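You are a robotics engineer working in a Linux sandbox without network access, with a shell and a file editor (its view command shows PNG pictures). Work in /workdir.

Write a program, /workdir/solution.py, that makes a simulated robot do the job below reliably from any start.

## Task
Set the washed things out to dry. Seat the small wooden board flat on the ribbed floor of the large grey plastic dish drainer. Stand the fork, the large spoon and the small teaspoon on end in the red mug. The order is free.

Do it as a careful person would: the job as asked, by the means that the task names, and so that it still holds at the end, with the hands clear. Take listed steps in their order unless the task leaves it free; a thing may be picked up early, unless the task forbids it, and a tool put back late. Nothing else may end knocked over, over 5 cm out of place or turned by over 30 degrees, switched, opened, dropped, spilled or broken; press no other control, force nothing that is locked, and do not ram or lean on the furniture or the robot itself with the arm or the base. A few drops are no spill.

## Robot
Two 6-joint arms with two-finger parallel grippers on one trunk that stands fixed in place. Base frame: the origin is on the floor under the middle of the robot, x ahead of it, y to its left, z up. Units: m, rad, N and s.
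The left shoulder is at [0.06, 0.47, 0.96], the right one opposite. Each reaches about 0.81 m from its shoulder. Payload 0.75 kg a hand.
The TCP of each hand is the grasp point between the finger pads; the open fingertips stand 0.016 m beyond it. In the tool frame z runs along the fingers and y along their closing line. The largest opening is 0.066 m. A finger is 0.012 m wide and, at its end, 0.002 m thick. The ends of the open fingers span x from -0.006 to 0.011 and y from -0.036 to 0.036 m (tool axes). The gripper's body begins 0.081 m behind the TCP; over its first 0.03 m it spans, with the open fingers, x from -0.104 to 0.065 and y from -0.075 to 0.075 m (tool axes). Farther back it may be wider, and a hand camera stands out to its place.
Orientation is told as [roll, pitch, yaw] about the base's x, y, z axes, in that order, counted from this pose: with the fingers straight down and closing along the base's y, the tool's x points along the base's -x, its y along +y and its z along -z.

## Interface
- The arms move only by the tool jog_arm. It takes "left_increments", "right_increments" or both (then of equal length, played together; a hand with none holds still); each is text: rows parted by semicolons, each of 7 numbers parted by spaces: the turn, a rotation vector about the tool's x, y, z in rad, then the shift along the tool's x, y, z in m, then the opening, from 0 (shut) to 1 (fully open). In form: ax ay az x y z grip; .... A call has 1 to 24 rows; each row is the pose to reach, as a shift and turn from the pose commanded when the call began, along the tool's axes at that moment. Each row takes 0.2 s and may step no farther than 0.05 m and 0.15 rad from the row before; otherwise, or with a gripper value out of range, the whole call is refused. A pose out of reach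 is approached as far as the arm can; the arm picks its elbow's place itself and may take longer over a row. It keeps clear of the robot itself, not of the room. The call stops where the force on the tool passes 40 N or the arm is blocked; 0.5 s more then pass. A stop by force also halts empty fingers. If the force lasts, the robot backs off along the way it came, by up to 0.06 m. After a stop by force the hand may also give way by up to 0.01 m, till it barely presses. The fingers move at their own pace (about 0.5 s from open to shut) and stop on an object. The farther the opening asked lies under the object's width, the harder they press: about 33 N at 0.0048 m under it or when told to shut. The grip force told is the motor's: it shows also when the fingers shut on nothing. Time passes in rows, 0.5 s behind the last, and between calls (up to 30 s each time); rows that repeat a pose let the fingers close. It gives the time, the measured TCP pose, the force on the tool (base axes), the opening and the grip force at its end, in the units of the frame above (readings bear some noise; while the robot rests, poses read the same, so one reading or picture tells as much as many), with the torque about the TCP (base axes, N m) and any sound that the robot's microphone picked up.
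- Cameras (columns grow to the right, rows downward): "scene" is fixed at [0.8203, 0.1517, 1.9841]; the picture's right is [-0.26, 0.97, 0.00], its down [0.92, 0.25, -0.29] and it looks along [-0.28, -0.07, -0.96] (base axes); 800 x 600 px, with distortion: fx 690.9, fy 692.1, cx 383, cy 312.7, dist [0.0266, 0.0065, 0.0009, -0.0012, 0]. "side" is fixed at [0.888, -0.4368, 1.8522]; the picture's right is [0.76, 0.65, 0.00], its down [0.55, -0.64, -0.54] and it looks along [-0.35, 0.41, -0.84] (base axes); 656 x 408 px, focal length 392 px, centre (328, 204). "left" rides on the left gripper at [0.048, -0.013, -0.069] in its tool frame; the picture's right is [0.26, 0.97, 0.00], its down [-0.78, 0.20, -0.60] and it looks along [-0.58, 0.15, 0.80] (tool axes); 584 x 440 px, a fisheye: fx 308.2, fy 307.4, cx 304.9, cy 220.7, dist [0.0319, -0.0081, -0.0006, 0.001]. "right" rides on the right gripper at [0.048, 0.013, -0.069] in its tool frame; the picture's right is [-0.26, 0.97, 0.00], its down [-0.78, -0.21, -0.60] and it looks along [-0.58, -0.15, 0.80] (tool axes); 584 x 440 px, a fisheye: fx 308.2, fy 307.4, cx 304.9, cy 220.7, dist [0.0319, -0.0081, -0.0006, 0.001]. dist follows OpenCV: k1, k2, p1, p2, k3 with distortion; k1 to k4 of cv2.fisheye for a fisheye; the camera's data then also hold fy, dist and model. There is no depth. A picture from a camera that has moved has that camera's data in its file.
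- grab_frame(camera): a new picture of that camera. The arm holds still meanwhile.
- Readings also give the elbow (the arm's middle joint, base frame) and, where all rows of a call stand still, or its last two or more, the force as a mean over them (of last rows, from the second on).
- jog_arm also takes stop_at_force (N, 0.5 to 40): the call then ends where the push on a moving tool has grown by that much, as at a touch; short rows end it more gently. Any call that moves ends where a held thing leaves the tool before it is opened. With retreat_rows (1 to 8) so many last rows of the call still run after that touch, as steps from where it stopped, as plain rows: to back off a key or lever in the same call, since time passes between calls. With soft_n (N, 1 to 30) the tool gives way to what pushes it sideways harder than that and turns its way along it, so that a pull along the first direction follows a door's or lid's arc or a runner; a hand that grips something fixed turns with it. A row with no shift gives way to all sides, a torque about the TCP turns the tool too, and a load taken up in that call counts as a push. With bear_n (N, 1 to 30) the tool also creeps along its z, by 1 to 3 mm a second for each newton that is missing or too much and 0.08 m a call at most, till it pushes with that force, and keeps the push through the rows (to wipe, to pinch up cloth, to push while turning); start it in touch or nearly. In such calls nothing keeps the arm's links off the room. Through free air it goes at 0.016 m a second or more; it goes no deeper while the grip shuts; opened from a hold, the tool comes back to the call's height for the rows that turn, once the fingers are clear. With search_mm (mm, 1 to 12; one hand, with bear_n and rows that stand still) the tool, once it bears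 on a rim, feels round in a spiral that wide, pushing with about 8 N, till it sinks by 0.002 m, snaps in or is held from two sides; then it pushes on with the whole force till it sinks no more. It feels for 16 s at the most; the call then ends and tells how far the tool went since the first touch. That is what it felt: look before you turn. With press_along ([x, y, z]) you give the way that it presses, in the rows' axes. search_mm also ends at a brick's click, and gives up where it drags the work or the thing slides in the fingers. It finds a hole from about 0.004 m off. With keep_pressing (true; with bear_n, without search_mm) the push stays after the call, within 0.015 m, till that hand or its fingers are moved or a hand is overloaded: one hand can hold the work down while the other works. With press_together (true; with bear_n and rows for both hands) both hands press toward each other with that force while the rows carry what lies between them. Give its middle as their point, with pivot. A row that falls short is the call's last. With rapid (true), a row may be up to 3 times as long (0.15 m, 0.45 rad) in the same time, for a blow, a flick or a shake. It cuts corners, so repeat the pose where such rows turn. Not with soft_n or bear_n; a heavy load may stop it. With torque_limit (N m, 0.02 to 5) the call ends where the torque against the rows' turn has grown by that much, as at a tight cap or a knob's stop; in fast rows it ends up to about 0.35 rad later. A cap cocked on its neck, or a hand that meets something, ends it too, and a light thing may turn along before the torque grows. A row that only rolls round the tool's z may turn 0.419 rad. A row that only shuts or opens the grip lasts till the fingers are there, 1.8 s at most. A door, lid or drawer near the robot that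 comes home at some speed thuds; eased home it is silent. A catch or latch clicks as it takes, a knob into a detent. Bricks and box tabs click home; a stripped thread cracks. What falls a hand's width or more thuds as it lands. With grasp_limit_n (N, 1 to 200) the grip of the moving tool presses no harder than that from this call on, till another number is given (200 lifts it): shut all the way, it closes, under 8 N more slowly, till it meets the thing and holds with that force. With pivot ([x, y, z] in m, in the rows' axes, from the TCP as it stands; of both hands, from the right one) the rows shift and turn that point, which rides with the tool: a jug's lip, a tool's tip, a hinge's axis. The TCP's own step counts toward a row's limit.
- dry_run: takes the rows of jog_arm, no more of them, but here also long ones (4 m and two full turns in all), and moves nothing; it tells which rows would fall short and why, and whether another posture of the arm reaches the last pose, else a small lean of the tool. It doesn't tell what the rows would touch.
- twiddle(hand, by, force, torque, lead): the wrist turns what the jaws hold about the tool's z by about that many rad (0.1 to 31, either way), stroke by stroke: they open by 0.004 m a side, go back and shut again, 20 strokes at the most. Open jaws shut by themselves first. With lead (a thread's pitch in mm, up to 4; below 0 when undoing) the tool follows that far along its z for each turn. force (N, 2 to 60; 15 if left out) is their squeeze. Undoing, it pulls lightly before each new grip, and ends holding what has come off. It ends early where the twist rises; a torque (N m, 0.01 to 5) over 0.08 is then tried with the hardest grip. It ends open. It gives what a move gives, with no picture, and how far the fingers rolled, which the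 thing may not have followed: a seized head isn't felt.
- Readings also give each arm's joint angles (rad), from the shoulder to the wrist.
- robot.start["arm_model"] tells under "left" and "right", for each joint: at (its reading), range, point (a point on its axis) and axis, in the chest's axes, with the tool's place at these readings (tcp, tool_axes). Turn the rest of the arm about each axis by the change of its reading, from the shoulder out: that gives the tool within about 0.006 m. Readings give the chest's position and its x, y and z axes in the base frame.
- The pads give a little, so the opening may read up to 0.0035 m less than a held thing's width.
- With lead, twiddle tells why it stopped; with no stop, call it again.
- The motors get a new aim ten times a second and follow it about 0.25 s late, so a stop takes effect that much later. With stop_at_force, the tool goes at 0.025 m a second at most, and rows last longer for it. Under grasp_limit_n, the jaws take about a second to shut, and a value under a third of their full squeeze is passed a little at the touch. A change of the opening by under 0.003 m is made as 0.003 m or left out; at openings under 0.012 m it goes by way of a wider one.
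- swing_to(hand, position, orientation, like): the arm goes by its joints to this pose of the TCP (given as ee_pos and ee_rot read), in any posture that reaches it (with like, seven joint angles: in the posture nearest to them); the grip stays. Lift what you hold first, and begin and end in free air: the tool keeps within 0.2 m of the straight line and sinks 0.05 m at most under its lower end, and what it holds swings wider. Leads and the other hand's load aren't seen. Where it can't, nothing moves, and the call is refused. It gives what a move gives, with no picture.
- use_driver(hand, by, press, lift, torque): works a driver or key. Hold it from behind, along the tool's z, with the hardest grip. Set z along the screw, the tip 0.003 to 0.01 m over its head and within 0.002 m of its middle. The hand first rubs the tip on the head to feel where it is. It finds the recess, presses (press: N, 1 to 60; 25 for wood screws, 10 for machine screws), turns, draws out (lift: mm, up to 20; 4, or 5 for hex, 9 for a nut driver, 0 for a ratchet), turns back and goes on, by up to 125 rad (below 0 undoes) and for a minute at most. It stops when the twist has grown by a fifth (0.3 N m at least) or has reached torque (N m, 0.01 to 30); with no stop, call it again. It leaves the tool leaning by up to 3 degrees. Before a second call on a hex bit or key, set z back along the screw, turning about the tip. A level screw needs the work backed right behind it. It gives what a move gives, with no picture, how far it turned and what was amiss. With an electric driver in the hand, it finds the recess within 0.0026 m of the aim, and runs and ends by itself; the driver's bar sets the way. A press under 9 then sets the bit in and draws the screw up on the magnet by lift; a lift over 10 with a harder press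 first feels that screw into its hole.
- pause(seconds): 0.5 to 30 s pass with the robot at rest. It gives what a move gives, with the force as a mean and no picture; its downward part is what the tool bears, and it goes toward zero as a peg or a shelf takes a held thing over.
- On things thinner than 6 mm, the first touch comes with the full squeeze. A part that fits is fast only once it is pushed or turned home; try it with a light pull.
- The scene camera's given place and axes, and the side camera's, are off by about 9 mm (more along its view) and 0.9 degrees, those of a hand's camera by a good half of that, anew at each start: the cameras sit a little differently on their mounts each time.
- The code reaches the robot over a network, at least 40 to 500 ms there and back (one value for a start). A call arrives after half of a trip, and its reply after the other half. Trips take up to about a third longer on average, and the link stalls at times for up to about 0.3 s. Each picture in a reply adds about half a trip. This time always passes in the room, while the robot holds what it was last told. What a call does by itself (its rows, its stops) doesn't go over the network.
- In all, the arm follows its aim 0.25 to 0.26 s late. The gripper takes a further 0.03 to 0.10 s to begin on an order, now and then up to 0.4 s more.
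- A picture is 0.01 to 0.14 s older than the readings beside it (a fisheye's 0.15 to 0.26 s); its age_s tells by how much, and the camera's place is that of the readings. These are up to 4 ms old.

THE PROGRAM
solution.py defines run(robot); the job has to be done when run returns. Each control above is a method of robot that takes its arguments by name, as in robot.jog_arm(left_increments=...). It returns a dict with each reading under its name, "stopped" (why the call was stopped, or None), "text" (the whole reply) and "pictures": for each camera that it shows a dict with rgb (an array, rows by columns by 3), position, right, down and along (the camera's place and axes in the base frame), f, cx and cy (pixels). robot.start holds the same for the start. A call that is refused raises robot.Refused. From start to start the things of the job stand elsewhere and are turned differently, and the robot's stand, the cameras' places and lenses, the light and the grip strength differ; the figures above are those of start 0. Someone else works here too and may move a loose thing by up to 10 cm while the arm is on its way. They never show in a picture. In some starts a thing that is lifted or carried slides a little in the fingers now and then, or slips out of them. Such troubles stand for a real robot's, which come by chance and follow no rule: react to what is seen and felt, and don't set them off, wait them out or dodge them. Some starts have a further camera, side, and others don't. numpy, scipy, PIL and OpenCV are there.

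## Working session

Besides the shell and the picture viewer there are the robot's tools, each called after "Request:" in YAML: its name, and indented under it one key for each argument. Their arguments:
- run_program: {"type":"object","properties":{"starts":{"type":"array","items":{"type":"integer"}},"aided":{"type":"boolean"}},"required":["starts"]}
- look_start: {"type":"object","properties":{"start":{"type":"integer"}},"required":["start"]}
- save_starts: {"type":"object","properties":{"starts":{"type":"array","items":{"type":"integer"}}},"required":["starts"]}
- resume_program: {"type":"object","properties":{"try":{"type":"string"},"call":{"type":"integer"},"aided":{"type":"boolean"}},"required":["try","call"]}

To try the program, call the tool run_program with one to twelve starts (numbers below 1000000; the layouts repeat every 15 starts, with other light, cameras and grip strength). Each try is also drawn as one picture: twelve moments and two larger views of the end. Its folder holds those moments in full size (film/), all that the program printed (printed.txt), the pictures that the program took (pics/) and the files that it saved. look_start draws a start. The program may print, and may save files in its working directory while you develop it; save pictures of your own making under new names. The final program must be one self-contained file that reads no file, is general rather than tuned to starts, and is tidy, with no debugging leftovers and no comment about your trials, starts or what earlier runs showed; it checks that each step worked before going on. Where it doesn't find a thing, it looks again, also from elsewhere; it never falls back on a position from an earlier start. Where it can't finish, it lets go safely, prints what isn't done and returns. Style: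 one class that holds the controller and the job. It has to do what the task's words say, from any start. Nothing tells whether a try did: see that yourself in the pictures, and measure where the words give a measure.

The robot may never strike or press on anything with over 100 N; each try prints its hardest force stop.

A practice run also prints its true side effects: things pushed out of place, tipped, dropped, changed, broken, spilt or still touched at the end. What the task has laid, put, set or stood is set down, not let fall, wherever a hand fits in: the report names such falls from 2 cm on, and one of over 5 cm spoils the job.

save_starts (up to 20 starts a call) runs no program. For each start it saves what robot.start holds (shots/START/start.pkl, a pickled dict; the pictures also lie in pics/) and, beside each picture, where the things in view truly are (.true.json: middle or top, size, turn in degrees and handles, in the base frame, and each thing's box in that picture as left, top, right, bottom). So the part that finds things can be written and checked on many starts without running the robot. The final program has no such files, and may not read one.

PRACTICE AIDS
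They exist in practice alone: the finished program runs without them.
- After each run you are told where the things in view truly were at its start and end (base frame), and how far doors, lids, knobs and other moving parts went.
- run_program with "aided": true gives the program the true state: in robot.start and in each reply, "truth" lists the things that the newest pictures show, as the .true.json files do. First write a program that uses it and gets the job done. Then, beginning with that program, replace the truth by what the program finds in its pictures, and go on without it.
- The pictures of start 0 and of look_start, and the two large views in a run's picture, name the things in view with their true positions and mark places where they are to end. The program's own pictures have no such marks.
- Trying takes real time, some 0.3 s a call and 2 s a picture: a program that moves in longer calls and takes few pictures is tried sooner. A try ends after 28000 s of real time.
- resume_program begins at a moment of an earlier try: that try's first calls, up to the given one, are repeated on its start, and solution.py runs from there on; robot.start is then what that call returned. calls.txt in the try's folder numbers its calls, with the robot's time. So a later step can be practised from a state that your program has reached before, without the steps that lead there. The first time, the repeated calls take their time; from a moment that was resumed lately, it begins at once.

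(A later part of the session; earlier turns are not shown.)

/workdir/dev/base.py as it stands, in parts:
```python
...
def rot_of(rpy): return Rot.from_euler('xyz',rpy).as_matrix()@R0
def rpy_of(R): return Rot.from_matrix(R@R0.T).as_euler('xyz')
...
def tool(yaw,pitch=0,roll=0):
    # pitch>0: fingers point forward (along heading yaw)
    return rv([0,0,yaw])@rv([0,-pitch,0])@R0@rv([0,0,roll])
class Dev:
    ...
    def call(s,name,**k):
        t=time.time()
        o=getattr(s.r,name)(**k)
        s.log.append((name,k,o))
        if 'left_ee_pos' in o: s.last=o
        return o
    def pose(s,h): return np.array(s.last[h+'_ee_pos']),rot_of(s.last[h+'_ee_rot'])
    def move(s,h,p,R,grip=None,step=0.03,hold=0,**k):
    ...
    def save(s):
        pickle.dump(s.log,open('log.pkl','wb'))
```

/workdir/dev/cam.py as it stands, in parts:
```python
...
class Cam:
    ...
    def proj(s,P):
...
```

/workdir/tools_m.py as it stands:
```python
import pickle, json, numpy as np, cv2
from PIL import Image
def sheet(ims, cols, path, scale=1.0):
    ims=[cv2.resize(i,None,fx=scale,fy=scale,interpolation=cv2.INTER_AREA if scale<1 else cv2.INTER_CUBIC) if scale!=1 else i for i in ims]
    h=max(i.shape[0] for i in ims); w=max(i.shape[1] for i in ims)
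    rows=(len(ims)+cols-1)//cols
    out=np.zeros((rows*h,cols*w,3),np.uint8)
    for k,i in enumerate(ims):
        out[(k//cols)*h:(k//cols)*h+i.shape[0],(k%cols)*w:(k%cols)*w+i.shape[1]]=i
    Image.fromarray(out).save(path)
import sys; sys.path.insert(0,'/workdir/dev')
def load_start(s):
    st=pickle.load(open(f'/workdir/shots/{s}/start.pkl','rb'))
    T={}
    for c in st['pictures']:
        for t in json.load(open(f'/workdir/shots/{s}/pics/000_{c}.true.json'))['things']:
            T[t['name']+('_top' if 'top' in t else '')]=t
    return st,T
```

View /tmp/a.png

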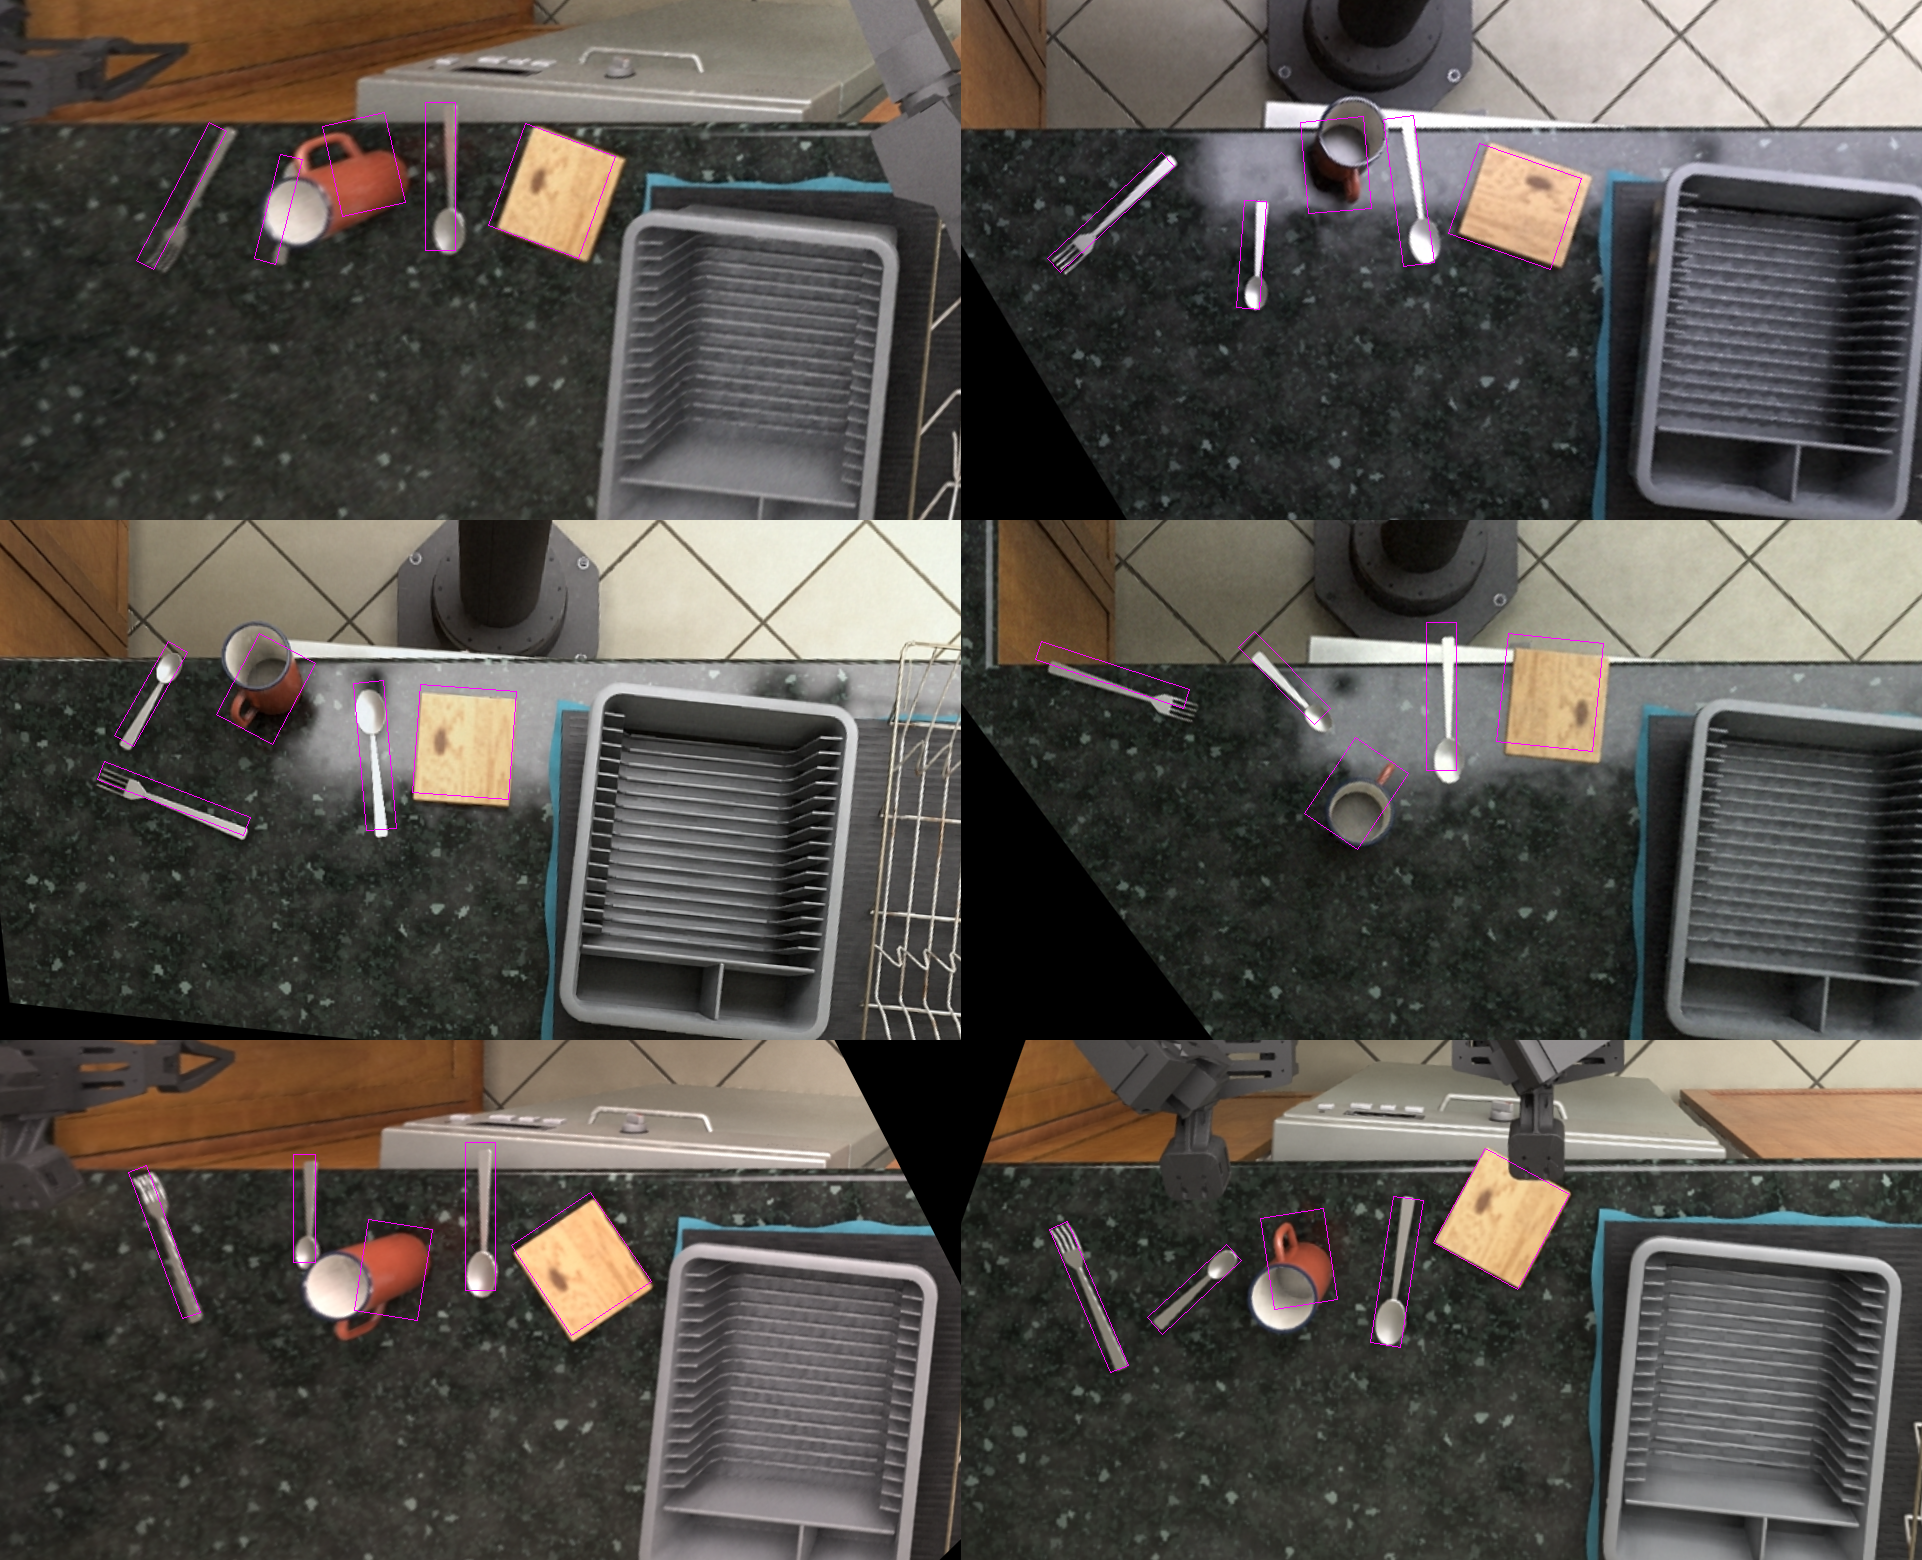

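```bash
cd /workdir; cat > dev/kin.py <<'E'
import numpy as np
from scipy.spatial.transform import Rotation as Rot
def Rx(a): c,s=np.cos(a),np.sin(a); return np.array([[1,0,0],[0,c,-s],[0,s,c]])
def Ry(a): c,s=np.cos(a),np.sin(a); return np.array([[c,0,s],[0,1,0],[-s,0,c]])
def Rz(a): c,s=np.cos(a),np.sin(a); return np.array([[c,-s,0],[s,c,0],[0,0,1]])
CT=np.array([[0,0,1.],[0,1,0],[-1,0,0]])
SH={'left':np.array([0.06,0.47,0.96]),'right':np.array([0.06,-0.47,0.96])}
SG={'left':np.array([-1,1,1,-1,1,-1.]),'right':np.ones(6)}
L1=np.hypot(.06,.3); D1=np.arctan2(.06,.3); L2=0.3; L3=0.2
LO=np.array([-3.054,-1.815,0.035,-3.054,-1.8326,-3.054]); HI=np.array([3.054,1.2217,3.1067,3.054,2.199,3.054])
def q6(h,j): return np.array(j)[[0,1,3,4,5,6]]*SG[h]
def q7(h,q): q=q*SG[h]; return [q[0],q[1],0.,q[2],q[3],q[4],q[5]]
def fk(h,q):
    A=Rz(q[0])@Ry(q[1]); E=SH[h]+A@[.06,0,.3]
    F=A@Ry(q[2]-np.pi/2); W=E+F[:,0]*L2
    R=F@Rx(q[3])@Ry(q[4])@Rx(q[5])@CT
    return W+R[:,2]*L3,R
def wrap(a): return (a+np.pi)%(2*np.pi)-np.pi
def ik(h,p,R,margin=0.0):
    W=np.asarray(p)-R[:,2]*L3-SH[h]; r=np.hypot(W[0],W[1]); d=np.hypot(r,W[2])
    if d>L1+L2-0.002: return []
    w=np.arctan2(W[1],W[0])
    a=np.arccos((L1*L1+d*d-L2*L2)/(2*L1*d)); b=np.arccos((L1*L1+L2*L2-d*d)/(2*L1*L2))
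    up=np.arctan2(r,W[2])-a; s=up-D1; e=np.pi-b+D1
    M=(Rz(w)@Ry(s+e-np.pi/2)).T@R@CT.T
    pp=np.arccos(np.clip(M[0,0],-1,1)); rr=np.arctan2(M[1,0],-M[2,0]); tt=np.arctan2(M[0,1],M[0,2])
    out=[np.array([w,s,e,rr,pp,tt]),np.array([w,s,e,wrap(rr+np.pi),-pp,wrap(tt+np.pi)])]
    return [q for q in out if np.all(q>LO+margin) and np.all(q<HI-margin)]
E
python3 - <<'E'
from tools_m import *
from kin import *
from base import *
L=pickle.load(open('runs/002_start0/log.pkl','rb'))
for n,k,o in L[:12]:
    if 'left_ee_pos' in o:
        for h in ('left','right'):
            q=q6(h,o[h+'_joint angles']); p,R=fk(h,q)
            print(h,np.round((p-o[h+'_ee_pos'])*1000,1),np.round(Rot.from_matrix(R.T@rot_of(o[h+'_ee_rot'])).as_rotvec(),4),np.round(ik(h,p,R)[0]-q,4))
st,T=load_start(2)
h='left';o=st;q=q6(h,o[h+'_joint angles']); p,R=fk(h,q);print(h,q,np.round((p-o[h+'_ee_pos'])*1000,1),np.round(Rot.from_matrix(R.T@rot_of(o[h+'_ee_rot'])).as_rotvec(),4))
E
cat dev/base.py dev/kin.py > solution.py; cat >> solution.py <<'E'
def run(robot):
    d=Dev(robot); h='right'
    def sw(h,p,R):
        qs=ik(h,p,R,0.05)
        if not qs: print('no ik',p); return False
        q0=q6(h,d.last[h+'_joint angles']); q=min(qs,key=lambda q:abs(q[3]))
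        try:
            o=d.call('swing_to',hand=h,position=list(map(float,p)),orientation=list(map(float,rpy_of(R))),like=list(map(float,q7(h,q))))
        except robot.Refused as e:
            print('refused',e); return False
        d.cmd[h]=(np.array(p,float),R); pm,Rm=d.pose(h)
        print(len(d.log)-1,'swing',o['t'],np.round((pm-p)*1000,1),np.round(np.degrees(Rot.from_matrix(Rm@R.T).as_rotvec()),1),o[h+'_contact_force'],np.round(q6(h,o[h+'_joint angles'])-q,3))
        return True
    sw(h,[0.52,-0.40,1.08],tool(0.1)); d.call('grab_frame',camera=h)
    P=np.array([0.58,-0.37,0.96])
    d.move(h,P,tool(0.1),grip=0.4); d.call('grab_frame',camera=h)
    print('hysteresis')
    for dz in [-2,-4,-6,-8,-10,-8,-6,-4,-2,0,2,4,6,8,10,8,6,4,2,0]:
        d.move(h,P+[0,0,dz/1000],tool(0.1)); print('     z',d.pose(h)[0])
        if dz in (-10,10): d.call('grab_frame',camera=h)
    print('touch')
    o=d.move(h,P+[0,0,-0.07],tool(0.1),stop_at_force=8,step=0.005); print(o['text']); d.call('grab_frame',camera=h)
    o=d.call('pause',seconds=1); print(d.pose(h)[0],o[h+'_mean force'])
    o=d.call('jog_arm',right_increments='0 0 0 0 0 0 0.4'); print(d.pose(h)[0],o[h+'_contact_force'])
    o=d.call('jog_arm',right_increments='0 0 0 0 0 -0.03 0.4'); print(d.pose(h)[0],o[h+'_contact_force'])
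    sw(h,P+[0,0,0.02],tool(0.1))
    d.move(h,P+[0,0,-0.025],tool(0.1))
    print('steps')
    for dz in range(-28,-66,-3):
        d.move(h,P+[0,0,dz/1000],tool(0.1)); print('     z',d.pose(h)[0])
    d.call('grab_frame',camera=h)
    d.move(h,P+[0,0,0.1],tool(0.1),grip=1)
    for p,R in [([0.55,-0.40,1.08],tool(0.1,0,1.5)),([0.55,-0.40,1.08],tool(0.1,0,2.9)),([0.55,-0.40,1.08],tool(0.1,0,-1.5)),([0.65,-0.35,1.03],tool(0.2,0.5,0)),([0.65,-0.35,1.03],tool(0.2,0.5,2.9)),
                ([0.65,-0.35,1.08],tool(0.2,1.0,2.9)),([0.65,-0.35,1.08],tool(0.2,1.0,1.5)),([0.6,-0.1,1.1],tool(0.6,0.6,0)),([0.6,-0.1,1.1],tool(0.6,0.6,2.9)),([0.35,-0.5,1.15],tool(0,0,0))]:
        if sw(h,p,R): d.call('grab_frame',camera=h)
    h='left'
    for p,R in [([0.45,0.1,1.05],tool(-0.7,0,0)),([0.52,0.05,1.03],tool(-0.7,0.5,0)),([0.52,0.05,1.03],tool(-0.7,0.5,2.9)),([0.52,0.05,1.03],tool(-0.7,0.5,1.5)),([0.52,0.05,1.03],tool(-0.7,1.2,1.57)),([0.52,0.05,1.03],tool(-0.7,1.2,-1.57))]:
        if sw(h,p,R): d.call('grab_frame',camera=h); d.call('grab_frame',camera='side')
    d.save()
E
```

```text
left [ 0.2 -0.  -0.4] [-0.0001 -0.0014 -0.001 ] [-0. -0. -0. -0.  0. -0.]
right [-0.   0.6 -0.3] [-0.0002 -0.0002  0.0014] [ 0. -0.  0.  0. -0.  0.]
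left [ 0.2  0.1 -0.3] [-0.0001 -0.0014 -0.001 ] [-0. -0. -0. -0.  0. -0.]
right [ 0.5  0.3 -0.6] [-0.0003  0.      0.0003] [ 0.  0. -0. -0.  0.  0.]
left [ 0.2 -0.  -0.1] [ 0.0019 -0.0014 -0.001 ] [-0. -0. -0. -0.  0. -0.]
right [ 0.7 -0.2 -0.3] [ 0.0012 -0.0014  0.0005] [-0.  0. -0. -0.  0.  0.]
left [ 0.6 -0.1 -0.1] [ 0.      0.0006 -0.0005] [-0. -0. -0. -0.  0. -0.]
right [ 0.3 -0.  -0.2] [-0.0002 -0.0003  0.0003] [-0.  0. -0.  0.  0. -0.]
left [ 0.6 -0.1 -0.2] [ 0.      0.0006 -0.0005] [-0. -0. -0. -0.  0. -0.]
right [ 0.1  0.2 -0.5] [ 0.0017 -0.0035  0.0001] [ 0.  0.  0. -0.  0.  0.]
left [ 0.5 -0.1 -0.2] [ 0.      0.0006 -0.0005] [-0. -0. -0. -0.  0. -0.]
right [ 0.7  0.2 -0. ] [-0.0006 -0.0003  0.0008] [ 0. -0.  0. -0.  0.  0.]
left [ 0.5 -0.1 -0.3] [ 0.      0.0006 -0.0005] [-0. -0. -0. -0.  0. -0.]
right [ 0.4  0.1 -0.4] [-0.0004 -0.0007  0.0002] [-0. -0.  0. -0. -0.  0.]
left [-1.065e+00  5.340e-01  5.130e-01 -2.000e-03  2.112e+00 -1.063e+00] [-0.1 -0.2 -0.9] [ 0.0004 -0.001  -0.001 ]
```

Request:
run_program:
  starts: [0]
  aided: true

```text
start 0: the program ran to its end; ended at 96 s after 79 calls; force stops 0; side effects: none; picture: runs/003_start0/film.png
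truly, at the start (base frame, m): small board middle [0.521, 0.016, 0.904], turned 6.0 degrees; plastic dish drainer top [0.702, 0.315, 0.92], turned -96.0 degrees; teaspoon middle [0.51, -0.32, 0.904], turned -90.0 degrees; fork middle [0.519, -0.438, 0.904], turned 92.0 degrees; dessert spoon middle [0.555, -0.104, 0.904], turned -78.0 degrees; mug middle [0.539, -0.226, 0.946], turned -109.0 degrees; dishwasher power button middle [0.404, -0.225, 0.776], slid to -0.0 (shut 0.0, open 0.003); dishwasher start button middle [0.407, -0.18, 0.753], slid to -0.0 (shut 0.0, open 0.003); dishwasher half load button middle [0.409, -0.142, 0.753], slid to -0.0 (shut 0.0, open 0.003); dishwasher cancel button middle [0.412, -0.105, 0.753], slid to -0.0 (shut 0.0, open 0.003); plastic dish drainer middle [0.732, 0.312, 0.949], turned -96.0 degrees; draining mat middle [0.755, 0.46, 0.906], turned -92.0 degrees; drip towel middle [0.755, 0.46, 0.902], turned -92.0 degrees; wire dish rack middle [0.732, 0.668, 0.948], turned -96.0 degrees; dishwasher programme dial middle [0.414, 0.02, 0.772], turned to -0.0 degrees (shut 0.0, open 120.0)
truly, at the end (base frame, m): small board middle [0.521, 0.016, 0.904], turned 6.0 degrees; plastic dish drainer top [0.702, 0.315, 0.92], turned -96.0 degrees; teaspoon middle [0.506, -0.311, 0.904], turned -75.0 degrees; mug top [0.545, -0.21, 0.905], turned -109.0 degrees; fork middle [0.519, -0.438, 0.904], turned 92.0 degrees; dessert spoon middle [0.555, -0.104, 0.904], turned -78.0 degrees; dishwasher programme dial middle [0.414, 0.02, 0.772], turned to -0.0 degrees (shut 0.0, open 120.0); mug middle [0.539, -0.226, 0.946], turned -109.0 degrees; dishwasher cancel button middle [0.412, -0.105, 0.753], slid to -0.0 (shut 0.0, open 0.003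); mixer bottle middle [0.237, -0.786, 1.056], turned -140.0 degrees; plastic dish drainer middle [0.732, 0.312, 0.949], turned -96.0 degrees; dishwasher half load button middle [0.409, -0.142, 0.753], slid to -0.0 (shut 0.0, open 0.003); sports bottle cap middle [0.546, -0.785, 1.106], turned 150.0 degrees; sports bottle cap middle [0.487, -0.821, 1.106], turned -145.0 degrees; mixer bottle middle [0.347, -0.838, 1.056], turned -152.0 degrees; dishwasher start button middle [0.407, -0.18, 0.753], slid to -0.0 (shut 0.0, open 0.003)
truly, parts that move: dishwasher power button slides from 0 (shut) to 3 (open) mm: -0 at the start, -0 to -0 on the way, -0 at the end; dishwasher start button slides from 0 (shut) to 3 (open) mm: -0 at the start, -0 to -0 on the way, -0 at the end; dishwasher half load button slides from 0 (shut) to 3 (open) mm: -0 at the start, -0 to -0 on the way, -0 at the end; dishwasher cancel button slides from 0 (shut) to 3 (open) mm: -0 at the start, -0 to -0 on the way, -0 at the end; dishwasher programme dial turns from 0 (shut) to 120 (open) degrees: -0 at the start, -0 to -0 on the way, -0 at the end
44.4 err [-1.6 -0.5  2. ] [-0.   0.3 -0.1] F [17.1, 3.6, 15.7] w 0.026 None []
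     z [ 0.5784 -0.3705  0.916 ]
41 move right t 45.5 err [-1.6 -0.5  4.9] [ 0.   0.  -0.1] F [14.7, 2.9, 17.9] w 0.026 None []
     z [ 0.5784 -0.3705  0.9159]
42 move right t 46.5 err [-1.6 -0.6  7.9] [ 0.  -0.2 -0.2] F [12.5, 3.1, 21.1] w 0.026 None []
     z [ 0.5784 -0.3706  0.9159]
43 move right t 47.5 err [-1.6 -0.6 10.9] [ 0.  -0.4 -0.1] F [9.9, 1.7, 23.4] w 0.026 None []
     z [ 0.5784 -0.3706  0.9159]
44 move right t 48.6 err [-1.5 -0.6 13.9] [ 0.1 -0.5 -0.1] F [2.1, 0.5, 24.3] w 0.026 None []
     z [ 0.5785 -0.3706  0.9159]
45 move right t 49.6 err [-1.4 -0.6 16.8] [ 0.1 -0.6 -0.1] F [6.3, 1.0, 28.4] w 0.0262 None []
     z [ 0.5786 -0.3706  0.9158]
46 move right t 50.7 err [-1.4 -0.6 19.8] [ 0.2 -0.8 -0.1] F [3.8, 0.6, 31.7] w 0.0262 None []
     z [ 0.5786 -0.3706  0.9158]
48 move right t 53.3 err [-1.4  1.  -9.5] [-0.1  0.8  0. ] F [-11.7, -1.9, -3.6] w 0.0659 None []
49 swing 55.4 [  4.2   1.6 -22.5] [-0.4  2.7  0.2] [32.2, 4.7, 12.4] [ 0.001  0.045  0.002  0.002 -0.    -0.003]
51 swing 58.0 [  3.7   1.2 -21.5] [-0.3  2.7  0.4] [11.6, 2.0, 1.1] [ 0.001  0.043  0.001  0.     0.003 -0.006]
53 swing 62.8 [  3.6   0.9 -20.4] [-0.3  2.5 -0.5] [19.8, 3.8, 6.4] [0.001 0.041 0.001 0.    0.003 0.008]
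55 swing 65.4 [  1.8  -0.8 -29.2] [-0.7  3.1  0.1] [28.5, 6.6, 5.9] [-0.002  0.054 -0.008  0.     0.012 -0.004]
57 swing 69.1 [  0.8  -0.6 -28.6] [-1.   2.9  0.4] [-4.2, -0.7, -7.7] [ 0.     0.045  0.006 -0.002  0.002 -0.009]
59 swing 71.5 [  4.4   0.5 -27. ] [-0.5  2.9 -0.2] [19.3, 4.4, 3.5] [ 0.     0.048 -0.01  -0.001  0.014  0.002]
61 swing 74.1 [  3.6   0.5 -26.5] [-0.1  2.7 -0.4] [16.0, 2.9, 0.7] [ 0.     0.043 -0.001 -0.     0.003  0.009]
no ik [0.6, -0.1, 1.1]
no ik [0.6, -0.1, 1.1]
63 swing 77.2 [ 6.7 -0.3 -7.7] [ 0.3  0.9 -0.1] [13.1, -0.1, 7.3] [-0.002  0.027 -0.001  0.003 -0.008  0.   ]
no ik [0.45, 0.1, 1.05]
65 swing 79.7 [ -2.    3.7 -11. ] [ 1.1  1.4 -0. ] [-21.2, 20.5, -8.3] [ 0.003  0.006  0.017 -0.005  0.01   0.006]
68 swing 83.9 [-0.1  0.9 -9.6] [0.8 1.  0.1] [-23.3, 21.0, -10.6] [ 0.002  0.015  0.002 -0.001  0.006 -0.   ]
71 swing 86.9 [  0.    1.1 -10.4] [ 1.1  0.9 -0.3] [-3.1, 3.2, -0.2] [ 0.002  0.015  0.002 -0.     0.004  0.009]
74 swing 90.5 [  1.8  -1.9 -29.4] [ 1.9  1.9 -0.4] [14.9, -9.6, -8.2] [ 0.003  0.049 -0.004  0.067  0.006 -0.06 ]
77 swing 94.9 [  1.4  -1.4 -29.2] [2.  2.2 0.1] [11.6, -9.1, -8.0] [ 0.     0.047 -0.002 -0.085  0.003  0.083]
```

```bash
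cd /workdir; head -110 runs/003_start0/printed.txt | grep -v '^left_\|^chest' | paste -s -d'\n' | sed ':a;N;$!ba;s/\n     z/ z/g' | sed 's/move right //; s/None \[\]//'
```

```text
1 swing 1.7 [-2.4  1.1 -6.6] [-0.3  1.5  0. ] [-20.0, -2.7, -9.7] [ 0.004  0.01   0.01  -0.002  0.008  0.003]
3 t 4.1 err [-4.3 -3.5 -5.7] [-0.3  1.4  0. ] F [-23.2, -5.2, -3.4] w 0.026 
hysteresis
5 t 5.7 err [-2.5 -2.6 -6.2] [-0.3  1.3  0. ] F [-19.4, -4.9, -2.2] w 0.026  z [ 0.5775 -0.3726  0.9518]
6 t 6.7 err [-0.7 -2.1 -4.3] [-0.2  0.8 -0.1] F [7.3, 0.6, 6.7] w 0.026  z [ 0.5793 -0.3721  0.9517]
7 t 7.8 err [ 0.1 -2.  -2.6] [-0.2  0.6  0. ] F [5.0, -0.1, 5.8] w 0.026  z [ 0.5801 -0.372   0.9514]
8 t 8.8 err [ 0.2 -1.9 -3.1] [-0.2  0.5  0. ] F [4.5, 0.6, 7.1] w 0.026  z [ 0.5802 -0.3719  0.9489]
9 t 9.9 err [ 0.  -1.8 -3.3] [-0.2  0.6  0. ] F [6.7, 0.1, 7.8] w 0.026  z [ 0.58   -0.3718  0.9467]
11 t 11.5 err [-0.2 -1.5 -6. ] [-0.2  0.7  0. ] F [-4.6, -1.2, 1.6] w 0.026  z [ 0.5798 -0.3715  0.946 ]
12 t 12.5 err [-0.7 -1.5 -8.2] [-0.2  0.8  0. ] F [-15.2, -3.6, -3.9] w 0.026  z [ 0.5793 -0.3715  0.9458]
13 t 13.7 err [-1.2 -1.6 -7.9] [-0.2  1.   0. ] F [-24.1, -4.4, -5.2] w 0.026  z [ 0.5788 -0.3716  0.9481]
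14 t 14.7 err [-1.7 -1.3 -9.8] [-0.2  1.1 -0.1] F [-22.2, -5.6, -6.3] w 0.026  z [ 0.5783 -0.3713  0.9482]
15 t 15.8 err [ -2.1  -1.2 -11.1] [-0.2  1.3  0. ] F [-21.8, -4.2, -6.3] w 0.026  z [ 0.5779 -0.3712  0.9489]
16 t 16.9 err [ -2.4  -1.4 -11.8] [-0.3  1.4  0. ] F [-19.0, -4.2, -6.1] w 0.026  z [ 0.5776 -0.3714  0.9502]
17 t 17.9 err [ -1.6  -1.4 -10.5] [-0.2  1.2 -0.1] F [-23.4, -4.4, -7.4] w 0.026  z [ 0.5784 -0.3714  0.9535]
18 t 18.9 err [ -1.8  -1.2 -10.8] [-0.2  1.3  0. ] F [-21.3, -4.3, -6.9] w 0.026  z [ 0.5782 -0.3712  0.9552]
19 t 20.0 err [ -2.2  -1.2 -12.6] [-0.3  1.5 -0.1] F [-20.2, -3.4, -7.4] w 0.026  z [ 0.5778 -0.3712  0.9554]
20 t 21.0 err [ -1.5  -1.  -10.9] [-0.2  1.2  0. ] F [-23.1, -4.6, -6.3] w 0.026  z [ 0.5785 -0.371   0.9591]
22 t 22.6 err [-1.3 -1.  -8.6] [-0.2  1.2  0. ] F [-8.7, -2.8, -2.4] w 0.026  z [ 0.5787 -0.371   0.9594]
23 t 23.8 err [-1.  -0.8 -6.8] [-0.2  1.1  0. ] F [5.4, 0.6, 5.7] w 0.026  z [ 0.579  -0.3708  0.9592]
24 t 24.9 err [-0.9 -0.8 -8.7] [-0.2  1.1  0. ] F [10.9, 2.0, 6.6] w 0.026  z [ 0.5791 -0.3708  0.9553]
25 t 26.0 err [-0.9 -0.9 -9.1] [-0.2  1.1  0. ] F [10.1, 0.9, 6.8] w 0.026  z [ 0.5791 -0.3709  0.9529]
26 t 27.1 err [-1.2 -1.  -8.4] [-0.2  1.1  0. ] F [10.7, 2.1, 5.8] w 0.026  z [ 0.5788 -0.371   0.9516]
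touch
27 t 30.1 err [-1.8 -1.1 26.9] [-0.2  0.8 -0.1] F [-20.4, -4.3, -4.6] w 0.026 stopped in row 11 (right hand): the force on the tool changed by as much as was asked; the commanded pose now lies on the row's line, as far along as the tool got []
t: 30.1
right_ee_pos: [0.5782, -0.3711, 0.9169]
right_ee_rot: [-0.002, 0.014, 0.099]
right_contact_force: [-20.4, -4.3, -4.6]
right_ft_torque: [0.03, -0.49, 0.07]
right_width: 0.026
right_gripper_force: 0.1
right_joint angles: [0.188, 0.672, 0.0, 1.038, 0.0, 1.447, 0.089]
right_elbow: [0.2892, -0.4259, 1.158]
right joints allow a turn about the tool's z of: [2.967, -3.142]
stopped in row 11 (right hand): the force on the tool changed by as much as was asked; the commanded pose now lies on the row's line, as far along as the tool got
[ 0.5775 -0.371   0.9196] [-19.83, -4.05, -4.47]
[ 0.5776 -0.3709  0.9198] [-19.4, -2.9, -3.4]
[ 0.5779 -0.3705  0.9433] [-17.0, -4.2, -6.0]
32 swing 35.7 [ -1.5  -0.1 -14.3] [-0.2  1.6  0. ] [-20.6, -3.5, -7.3] [ 0.     0.02   0.015  0.    -0.005  0.001]
33 t 37.1 err [-2.7 -0.6 -9.7] [-0.2  1.3  0. ] F [12.7, 2.5, 5.3] w 0.026 
steps
34 t 38.1 err [-2.1 -0.6 -7.9] [-0.2  1.1 -0.1] F [10.2, 2.2, 5.4] w 0.026  z [ 0.5779 -0.3706  0.9241]
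35 t 39.1 err [-1.3 -0.3 -6. ] [-0.2  0.8 -0.1] F [8.0, 1.3, 5.4] w 0.026  z [ 0.5787 -0.3703  0.923 ]
36 t 40.2 err [-1.5 -0.5 -5. ] [-0.2  0.8 -0.1] F [7.3, 1.4, 6.4] w 0.026  z [ 0.5785 -0.3705  0.921 ]
37 t 41.2 err [-1.2 -0.5 -4.4] [-0.1  0.7  0. ] F [7.3, 0.4, 6.9] w 0.026  z [ 0.5788 -0.3705  0.9186]
38 t 42.3 err [-1.5 -0.4 -4. ] [-0.2  0.7  0. ] F [19.6, 3.7, 13.7] w 0.026  z [ 0.5785 -0.3704  0.916 ]
39 t 43.4 err [-1.6 -0.5 -1. ] [-0.   0.4 -0.1] F [18.8, 3.5, 15.1] w 0.026  z [ 0.5784 -0.3705  0.916 ]
40 t 44.4 err [-1.6 -0.5  2. ] [-0.   0.3 -0.1] F [17.1, 3.6, 15.7] w 0.026  z [ 0.5784 -0.3705  0.916 ]
41 t 45.5 err [-1.6 -0.5  4.9] [ 0.   0.  -0.1] F [14.7, 2.9, 17.9] w 0.026  z [ 0.5784 -0.3705  0.9159]
42 t 46.5 err [-1.6 -0.6  7.9] [ 0.  -0.2 -0.2] F [12.5, 3.1, 21.1] w 0.026  z [ 0.5784 -0.3706  0.9159]
43 t 47.5 err [-1.6 -0.6 10.9] [ 0.  -0.4 -0.1] F [9.9, 1.7, 23.4] w 0.026  z [ 0.5784 -0.3706  0.9159]
44 t 48.6 err [-1.5 -0.6 13.9] [ 0.1 -0.5 -0.1] F [2.1, 0.5, 24.3] w 0.026  z [ 0.5785 -0.3706  0.9159]
45 t 49.6 err [-1.4 -0.6 16.8] [ 0.1 -0.6 -0.1] F [6.3, 1.0, 28.4] w 0.0262  z [ 0.5786 -0.3706  0.9158]
46 t 50.7 err [-1.4 -0.6 19.8] [ 0.2 -0.8 -0.1] F [3.8, 0.6, 31.7] w 0.0262  z [ 0.5786 -0.3706  0.9158]
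48 t 53.3 err [-1.4  1.  -9.5] [-0.1  0.8  0. ] F [-11.7, -1.9, -3.6] w 0.0659 
49 swing 55.4 [  4.2   1.6 -22.5] [-0.4  2.7  0.2] [32.2, 4.7, 12.4] [ 0.001  0.045  0.002  0.002 -0.    -0.003]
51 swing 58.0 [  3.7   1.2 -21.5] [-0.3  2.7  0.4] [11.6, 2.0, 1.1] [ 0.001  0.043  0.001  0.     0.003 -0.006]
53 swing 62.8 [  3.6   0.9 -20.4] [-0.3  2.5 -0.5] [19.8, 3.8, 6.4] [0.001 0.041 0.001 0.    0.003 0.008]
55 swing 65.4 [  1.8  -0.8 -29.2] [-0.7  3.1  0.1] [28.5, 6.6, 5.9] [-0.002  0.054 -0.008  0.     0.012 -0.004]
57 swing 69.1 [  0.8  -0.6 -28.6] [-1.   2.9  0.4] [-4.2, -0.7, -7.7] [ 0.     0.045  0.006 -0.002  0.002 -0.009]
59 swing 71.5 [  4.4   0.5 -27. ] [-0.5  2.9 -0.2] [19.3, 4.4, 3.5] [ 0.     0.048 -0.01  -0.001  0.014  0.002]
61 swing 74.1 [  3.6   0.5 -26.5] [-0.1  2.7 -0.4] [16.0, 2.9, 0.7] [ 0.     0.043 -0.001 -0.     0.003  0.009]
no ik [0.6, -0.1, 1.1]
no ik [0.6, -0.1, 1.1]
63 swing 77.2 [ 6.7 -0.3 -7.7] [ 0.3  0.9 -0.1] [13.1, -0.1, 7.3] [-0.002  0.027 -0.001  0.003 -0.008  0.   ]
no ik [0.45, 0.1, 1.05]
```

```bash
cd /workdir; cat > dev/reg.py <<'E'
import numpy as np, cv2, copy
from scipy.spatial.transform import Rotation as Rot
from scipy.optimize import least_squares
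ZC=0.9
def band(g,valid,s1,s2):
    g=np.log(g.astype(np.float32)+12); v=valid.astype(np.float32)
    def bl(a,s): return cv2.GaussianBlur(a*v,(0,0),s)/(cv2.GaussianBlur(v,(0,0),s)+1e-4)
    d=bl(g,s1)-bl(g,s2)
    return (d/np.sqrt(bl(d*d,s2*2)+1e-4)*v).astype(np.float32)
class Map:
    def __init__(s,cam,box=(0.46,1.05,-0.75,0.25),res=0.0015):
        s.box=box; s.res=res
        X,Y=np.meshgrid(np.arange(box[0],box[1],res),np.arange(box[2],box[3],res),indexing='ij')
        s.P=np.stack([X,Y,np.full_like(X,ZC)],-1).astype(np.float32)
        s.img,s.valid=s.view(cam)
    def view(s,cam,mask=None):
        uv=cam.proj(s.P).astype(np.float32); g=cv2.cvtColor(cam.rgb,cv2.COLOR_RGB2GRAY)
        m=np.ones(g.shape,np.uint8) if mask is None else mask.astype(np.uint8)
        valid=cv2.remap(m,uv[...,0],uv[...,1],cv2.INTER_NEAREST)>0
        d=s.P-cam.p; dist=np.linalg.norm(d,axis=-1); foot=dist**2/np.abs(d[...,2])/cam.fx
        valid&=(foot<0.0045)
        lv=[g.astype(np.float32)]+[cv2.GaussianBlur(g.astype(np.float32),(0,0),k) for k in (1.2,2.5)]
        px=s.res/(dist/cam.fx)
        o=[cv2.remap(l,uv[...,0],uv[...,1],cv2.INTER_LINEAR) for l in lv]
        o=np.where(px>4,o[2],np.where(px>2,o[1],o[0]))
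        return band(o,valid,1.0,5),valid
    def matches(s,cam,mask,reach,half=14,stride=14):
        img,valid=s.view(cam,mask); H,W=img.shape; out=[]
        for i in range(half,H-half,stride):
            for j in range(half,W-half,stride):
                if valid[i-half:i+half+1,j-half:j+half+1].mean()<0.9: continue
                a,b,c,d=max(0,i-half-reach),min(H,i+half+reach+1),max(0,j-half-reach),min(W,j+half+reach+1)
                r=cv2.matchTemplate(s.img[a:b,c:d],img[i-half:i+half+1,j-half:j+half+1],cv2.TM_CCOEFF_NORMED)
                _,v,_,(x,y)=cv2.minMaxLoc(r)
                if v<0.35 or x in(0,r.shape[1]-1) or y in (0,r.shape[0]-1): continue
                dx=(r[y,x+1]-r[y,x-1])/(2*(2*v-r[y,x+1]-r[y,x-1])+1e-9); dy=(r[y+1,x]-r[y-1,x])/(2*(2*v-r[y+1,x]-r[y-1,x])+1e-9)
                out.append([*s.P[i,j,:2],s.box[0]+(a+y+dy+half)*s.res,s.box[2]+(c+x+dx+half)*s.res,v])
        return np.array(out).reshape(-1,5)
    def locate(s,cam,mask=None,verbose=False):
        cam=copy.copy(cam); n=0
        for reach,tol in ((30,0.006),(10,0.003),(4,0.002)):
            M=s.matches(cam,mask,reach)
            if len(M)<8: return None,0
            Hm,inl=cv2.findHomography(M[:,:2]*1000,M[:,2:4]*1000,cv2.RANSAC,tol*1000,maxIters=5000)
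            if Hm is None: return None,0
            M0=len(M); M=M[inl[:,0]>0]; n=len(M)
            A=np.c_[M[:,:2],np.full(n,ZC)]; B=np.c_[M[:,2:4],np.full(n,ZC)]
            v=(A-cam.p)@cam.R
            def f(x):
                w=v@(Rot.from_rotvec(x[3:]).as_matrix()@cam.R).T; p=cam.p+x[:3]
                return ((p+w*((ZC-p[2])/w[:,2])[:,None]-B)[:,:2]*1000).ravel()
            r=least_squares(f,np.zeros(6),loss='soft_l1',f_scale=0.7)
            cam.p=cam.p+r.x[:3]; cam.R=Rot.from_rotvec(r.x[3:]).as_matrix()@cam.R
            if verbose: print('   ',M0,n,np.sqrt(np.mean(r.fun**2)).round(2))
        return cam,n
E
cat > dev/truecam.py <<'E'
from tools_m import *
from cam import *
from scipy.optimize import least_squares
import itertools,copy
def corners(t):
    a=np.radians(t['yaw']); R=np.array([[np.cos(a),-np.sin(a),0],[np.sin(a),np.cos(a),0],[0,0,1]])
    return np.array(list(itertools.product([-1,1],repeat=3)))*np.array(t['size'])/2@R.T+t['centre']
def true_cam(pic,things):
    c=Cam(pic); H,W=c.rgb.shape[:2]
    ts=[t for t in things if 'box' in t and 'size' in t and len(t['size'])==3 and t.get('tilt',0)==0]
    def mk(x):
        d=copy.copy(c); d.p=c.p+x[:3]; d.R=Rot.from_rotvec(x[3:]).as_matrix()@c.R; return d
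    def f(x):
        d=mk(x); r=[]
        for t in ts:
            uv=d.proj(corners(t)); b=np.r_[uv.min(0),uv.max(0)]; B=np.array(t['box'])
            ok=(B>2)&(B<np.array([W,H,W,H])-2)
            r+=list((b-B)[ok])
        return np.r_[r,x[:3]/0.02,x[3:]/0.03]
    r=least_squares(f,np.zeros(6),loss='soft_l1',f_scale=0.5)
    return mk(r.x),r
E
python3 - <<'E'
from tools_m import *
from truecam import *
for s in (0,1,5,9):
    st,T=load_start(s)
    c,r=true_cam(st['pictures']['scene'],json.load(open(f'shots/{s}/pics/000_scene.true.json'))['things'])
    print(np.round(r.x[:3]*1000,1),np.round(np.degrees(r.x[3:]),2),np.round(r.fun,1))
E
```

```text
[-2.6 -8.1 -6.7] [ 1.05 -0.04  0.14] [  0.8  -0.3   1.9   1.9  -1.   -3.1   7.1   3.9  -2.1   0.2   3.9   1.3
  -0.4  -0.8   9.9   1.9 -19.7 -21.2  14.4  12.5  -0.5  -1.   -0.4   0.4
  -0.8   0.    2.4 -35.2  -1.6  -0.1  -0.4  -0.3   0.6  -0.    0.1]
[-81.4  -5.    4. ] [ 0.45 -3.64  0.63] [-0.4 -1.2 -2.1 -1.1 -2.2 -0.6  1.3  6.4  0.1  1.9  0.8  0.2 -3.3 -2.
  0.4  2.4 -6.  -0.8  0.8  5.2  0.2 36.4 -4.1 -0.2  0.2  0.3 -2.1  0.4]
[ 6.9 -0.8  2.6] [0.03 0.75 0.17] [ -0.2  -0.9  -0.1  -0.9  -2.9  -3.3   7.7   2.    2.5   0.2   3.9   1.5
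  -1.2  -2.9   7.5   0.7 -18.3  -6.8  11.2  15.3 -20.9  -0.7   0.3   0.2
   0.1  -1.    0.4   0.3  -0.    0.1   0.    0.4   0.1]
[-3.8 10.6 25.6] [-0.97  0.47  0.3 ] [ -0.8   0.2  -0.2   1.9   0.1  -1.9   0.8   2.   -0.4  -2.6   0.7  -0.2
  -4.4  -4.3   2.6   5.6 -12.   -8.8   3.4   7.   -0.2   0.5   1.3  -0.6
   0.3   0.2]
```

```bash
cd /workdir; python3 - <<'E'
from tools_m import *
from truecam import *
from reg import *
from kin import *
import time
st,T=load_start(0)
th=[t for t in json.load(open(f'shots/0/pics/000_scene.true.json'))['things'] if t['name'] in('small board','fork')]
sc,r=true_cam(st['pictures']['scene'],th); print(np.round(r.x[:3]*1000,1),np.round(np.degrees(r.x[3:]),2),np.round(r.fun,1))
m=Map(sc)
sd,n=m.locate(Cam(st['pictures']['side']),verbose=True); c=Cam(st['pictures']['side']); print(sd.p-c.p,np.degrees(Rot.from_matrix(sd.R@c.R.T).as_rotvec()))
res=[]
for run in ('002','003'):
  L=pickle.load(open(f'runs/{run}_start0/log.pkl','rb'))
  last=L[0][2]
  for i,(n,k,o) in enumerate(L):
    if 'left_ee_pos' in o: last=o
    if n=='grab_frame' and k['camera'] in('left','right'):
        h=k['camera']; c=Cam(o['pictures'][h]); t=time.time()
        d,cnt=m.locate(c)
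        if d is None: print(run,i,'fail'); continue
        dR=d.R@c.R.T; p=np.array(last[h+'_ee_pos']); pt=d.p+dR@(p-c.p)
        print(run,i,h,cnt,'p',p,'dTCP',np.round((pt-p)*1000,1),'dR',np.round(np.degrees(Rot.from_matrix(dR).as_rotvec()),1),'q',np.round(q6(h,last[h+'_joint angles']),2),'%.1fs'%(time.time()-t))
        res.append((run,i,d))
pickle.dump(res,open('/tmp/cams.pkl','wb'))
E
```

```text
[-1.9 -5.6  5.6] [ 1.14 -0.24  0.13] [-0.2 -1.1  0.   0.1 -0.5  0.1  4.7  0.2 -0.1 -0.3  0.3  0.7 -0.1  0.1]
    749 584 1.01
    645 578 0.81
    620 551 0.72
[-0.0008859  -0.00186777  0.01246819] [-0.10346349 -0.73306491  0.17440428]
002 2 right 250 p [ 0.446  -0.318   1.0576] dTCP [-5.9 -3.7  6.4] dR [ 0.6  0.3 -2.4] q [0.37 0.19 1.34 0.01 1.62 0.37] 0.4s
002 4 right 186 p [ 0.479  -0.3174  0.9873] dTCP [-4.9 -3.5  5.8] dR [ 0.7  0.3 -2.6] q [0.34 0.3  1.4  0.01 1.42 0.34] 0.3s
002 6 right 123 p [ 0.482  -0.4355  0.9704] dTCP [-3.8 -5.7  5.4] dR [ 0.6  0.1 -2.6] q [0.08 0.26 1.52 0.01 1.38 0.07] 0.3s
002 8 right 109 p [ 0.4833 -0.4362  0.9448] dTCP [-3.7 -6.2  4.8] dR [ 0.7  0.  -2.6] q [0.07 0.27 1.61 0.02 1.26 0.07] 0.3s
002 10 right 245 p [ 0.4799 -0.3222  1.0482] dTCP [-5.  -3.7  5.8] dR [ 0.6  0.2 -2.4] q [0.33 0.3  1.21 0.01 1.63 0.33] 0.4s
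002 12 right 252 p [ 0.4514 -0.2044  1.0519] dTCP [-5.8 -2.6  6.2] dR [ 0.7  0.4 -2.3] q [0.59 0.41 1.03 0.01 1.7  0.59] 0.4s
002 14 right 291 p [ 0.4712 -0.1346  1.0531] dTCP [-5.8 -1.5  7.1] dR [ 0.6  0.5 -2.1] q [0.68 0.82 0.3  0.01 2.02 0.68] 0.4s
002 16 right 115 p [ 0.4716 -0.1317  0.9562] dTCP [-6.3 -1.5  6.1] dR [ 0.6  0.6 -2.4] q [0.69 0.7  0.86 0.01 1.61 0.69] 0.3s
003 2 right 243 p [ 0.5176 -0.3989  1.0734] dTCP [-4.6 -5.8  6.9] dR [ 0.6  0.1 -2.4] q [ 0.16  0.41  0.95 -0.    1.81  0.05] 0.5s
003 4 right 132 p [ 0.5757 -0.3735  0.9543] dTCP [-3.8 -5.3  5.7] dR [ 0.6  0.1 -2.5] q [0.18 0.65 0.94 0.   1.57 0.09] 0.3s
003 10 right 120 p [ 0.58   -0.3718  0.9467] dTCP [-3.8 -5.4  5.8] dR [ 0.6  0.1 -2.6] q [0.19 0.66 0.95 0.   1.54 0.09] 0.3s
003 21 right 133 p [ 0.5785 -0.371   0.9591] dTCP [-3.6 -5.3  5.9] dR [ 0.6  0.2 -2.5] q [0.19 0.67 0.9  0.   1.59 0.09] 0.3s
003 28 right 78 p [ 0.5782 -0.3711  0.9169] dTCP [-3.8 -5.   5.3] dR [ 0.5  0.1 -2.7] q [0.19 0.67 1.04 0.   1.45 0.09] 0.2s
003 47 right 75 p [ 0.5786 -0.3706  0.9158] dTCP [-4.3 -4.5  5.5] dR [ 0.5  0.1 -2.7] q [0.19 0.65 1.08 0.   1.4  0.09] 0.2s
003 50 right 124 p [ 0.5542 -0.3984  1.0575] dTCP [3.4 0.6 6.7] dR [ 1.1 -0.2 -2.3] q [0.14 0.61 0.67 0.   1.91 1.54] 0.3s
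003 52 right 74 p [ 0.5537 -0.3988  1.0585] dTCP [11.  -6.5  6.6] dR [ 1.2 -0.6 -2.2] q [0.14 0.61 0.67 0.   1.91 2.94] 0.2s
003 54 right 278 p [ 0.5536 -0.3991  1.0596] dTCP [  1.8 -14.7   8.3] dR [ 0.4 -0.3 -2.3] q [ 0.14  0.61  0.67  0.    1.91 -1.45] 0.4s
003 56 right 223 p [ 0.6518 -0.3508  1.0008] dTCP [-5.2 -6.7  3.3] dR [ 1.6  0.3 -2.3] q [ 0.2   0.6   0.95  0.    1.15 -0.  ] 0.3s
003 58 right 185 p [ 0.6508 -0.3506  1.0014] dTCP [ 8.3 -5.7 10. ] dR [ 2.1 -0.3 -1.9] q [ 0.2   0.59  0.96 -0.    1.14  2.89] 0.3s
003 60 right 470 p [ 0.6544 -0.3495  1.053 ] dTCP [ 4.1 -8.1 12.6] dR [ 3.  -0.1 -1.4] q [ 0.2   0.32  1.44 -0.    0.43  2.9 ] 0.5s
003 62 right 203 p [ 0.6536 -0.3495  1.0535] dTCP [-1.3 -0.7  6.8] dR [ 2.8  0.3 -1.4] q [ 0.2   0.31  1.45 -0.    0.42  1.51] 0.3s
003 64 right 118 p [ 0.3567 -0.5003  1.1423] dTCP [-4.2 -6.5  4.5] dR [ 0.7 -0.3 -2.2] q [-0.1  -0.16  1.47  0.    1.85 -0.1 ] 0.4s
003 66 left 167 p [0.518  0.0537 1.019 ] dTCP [-7.2 13.4  0.8] dR [ 1.5  1.5 -2.1] q [-0.74  0.66  0.78  0.02  1.23 -0.04] 0.3s
003 69 left 88 p [0.5199 0.0509 1.0204] dTCP [ 6.6  2.8 10.4] dR [ 0.3 -0.  -2.1] q [-0.74  0.67  0.77  0.02  1.23  2.85] 0.2s
003 72 left 182 p [0.52   0.0511 1.0196] dTCP [ 6.5 15.5  5.7] dR [ 1.1  0.6 -1.8] q [-0.74  0.67  0.77  0.02  1.22  1.46] 0.3s
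003 75 left 72 p [0.5218 0.0481 1.0006] dTCP [ 7.5 17.9  1.2] dR [ 1.2 -0.4 -0.4] q [-0.75  0.4   1.61 -0.96 -0.06  2.52] 0.2s
003 78 left 153 p [0.5214 0.0486 1.0008] dTCP [-6.2  0.3  2.1] dR [ 1.   0.6 -1.5] q [-0.76  0.4   1.62 -1.11 -0.06 -0.48] 0.3s
```

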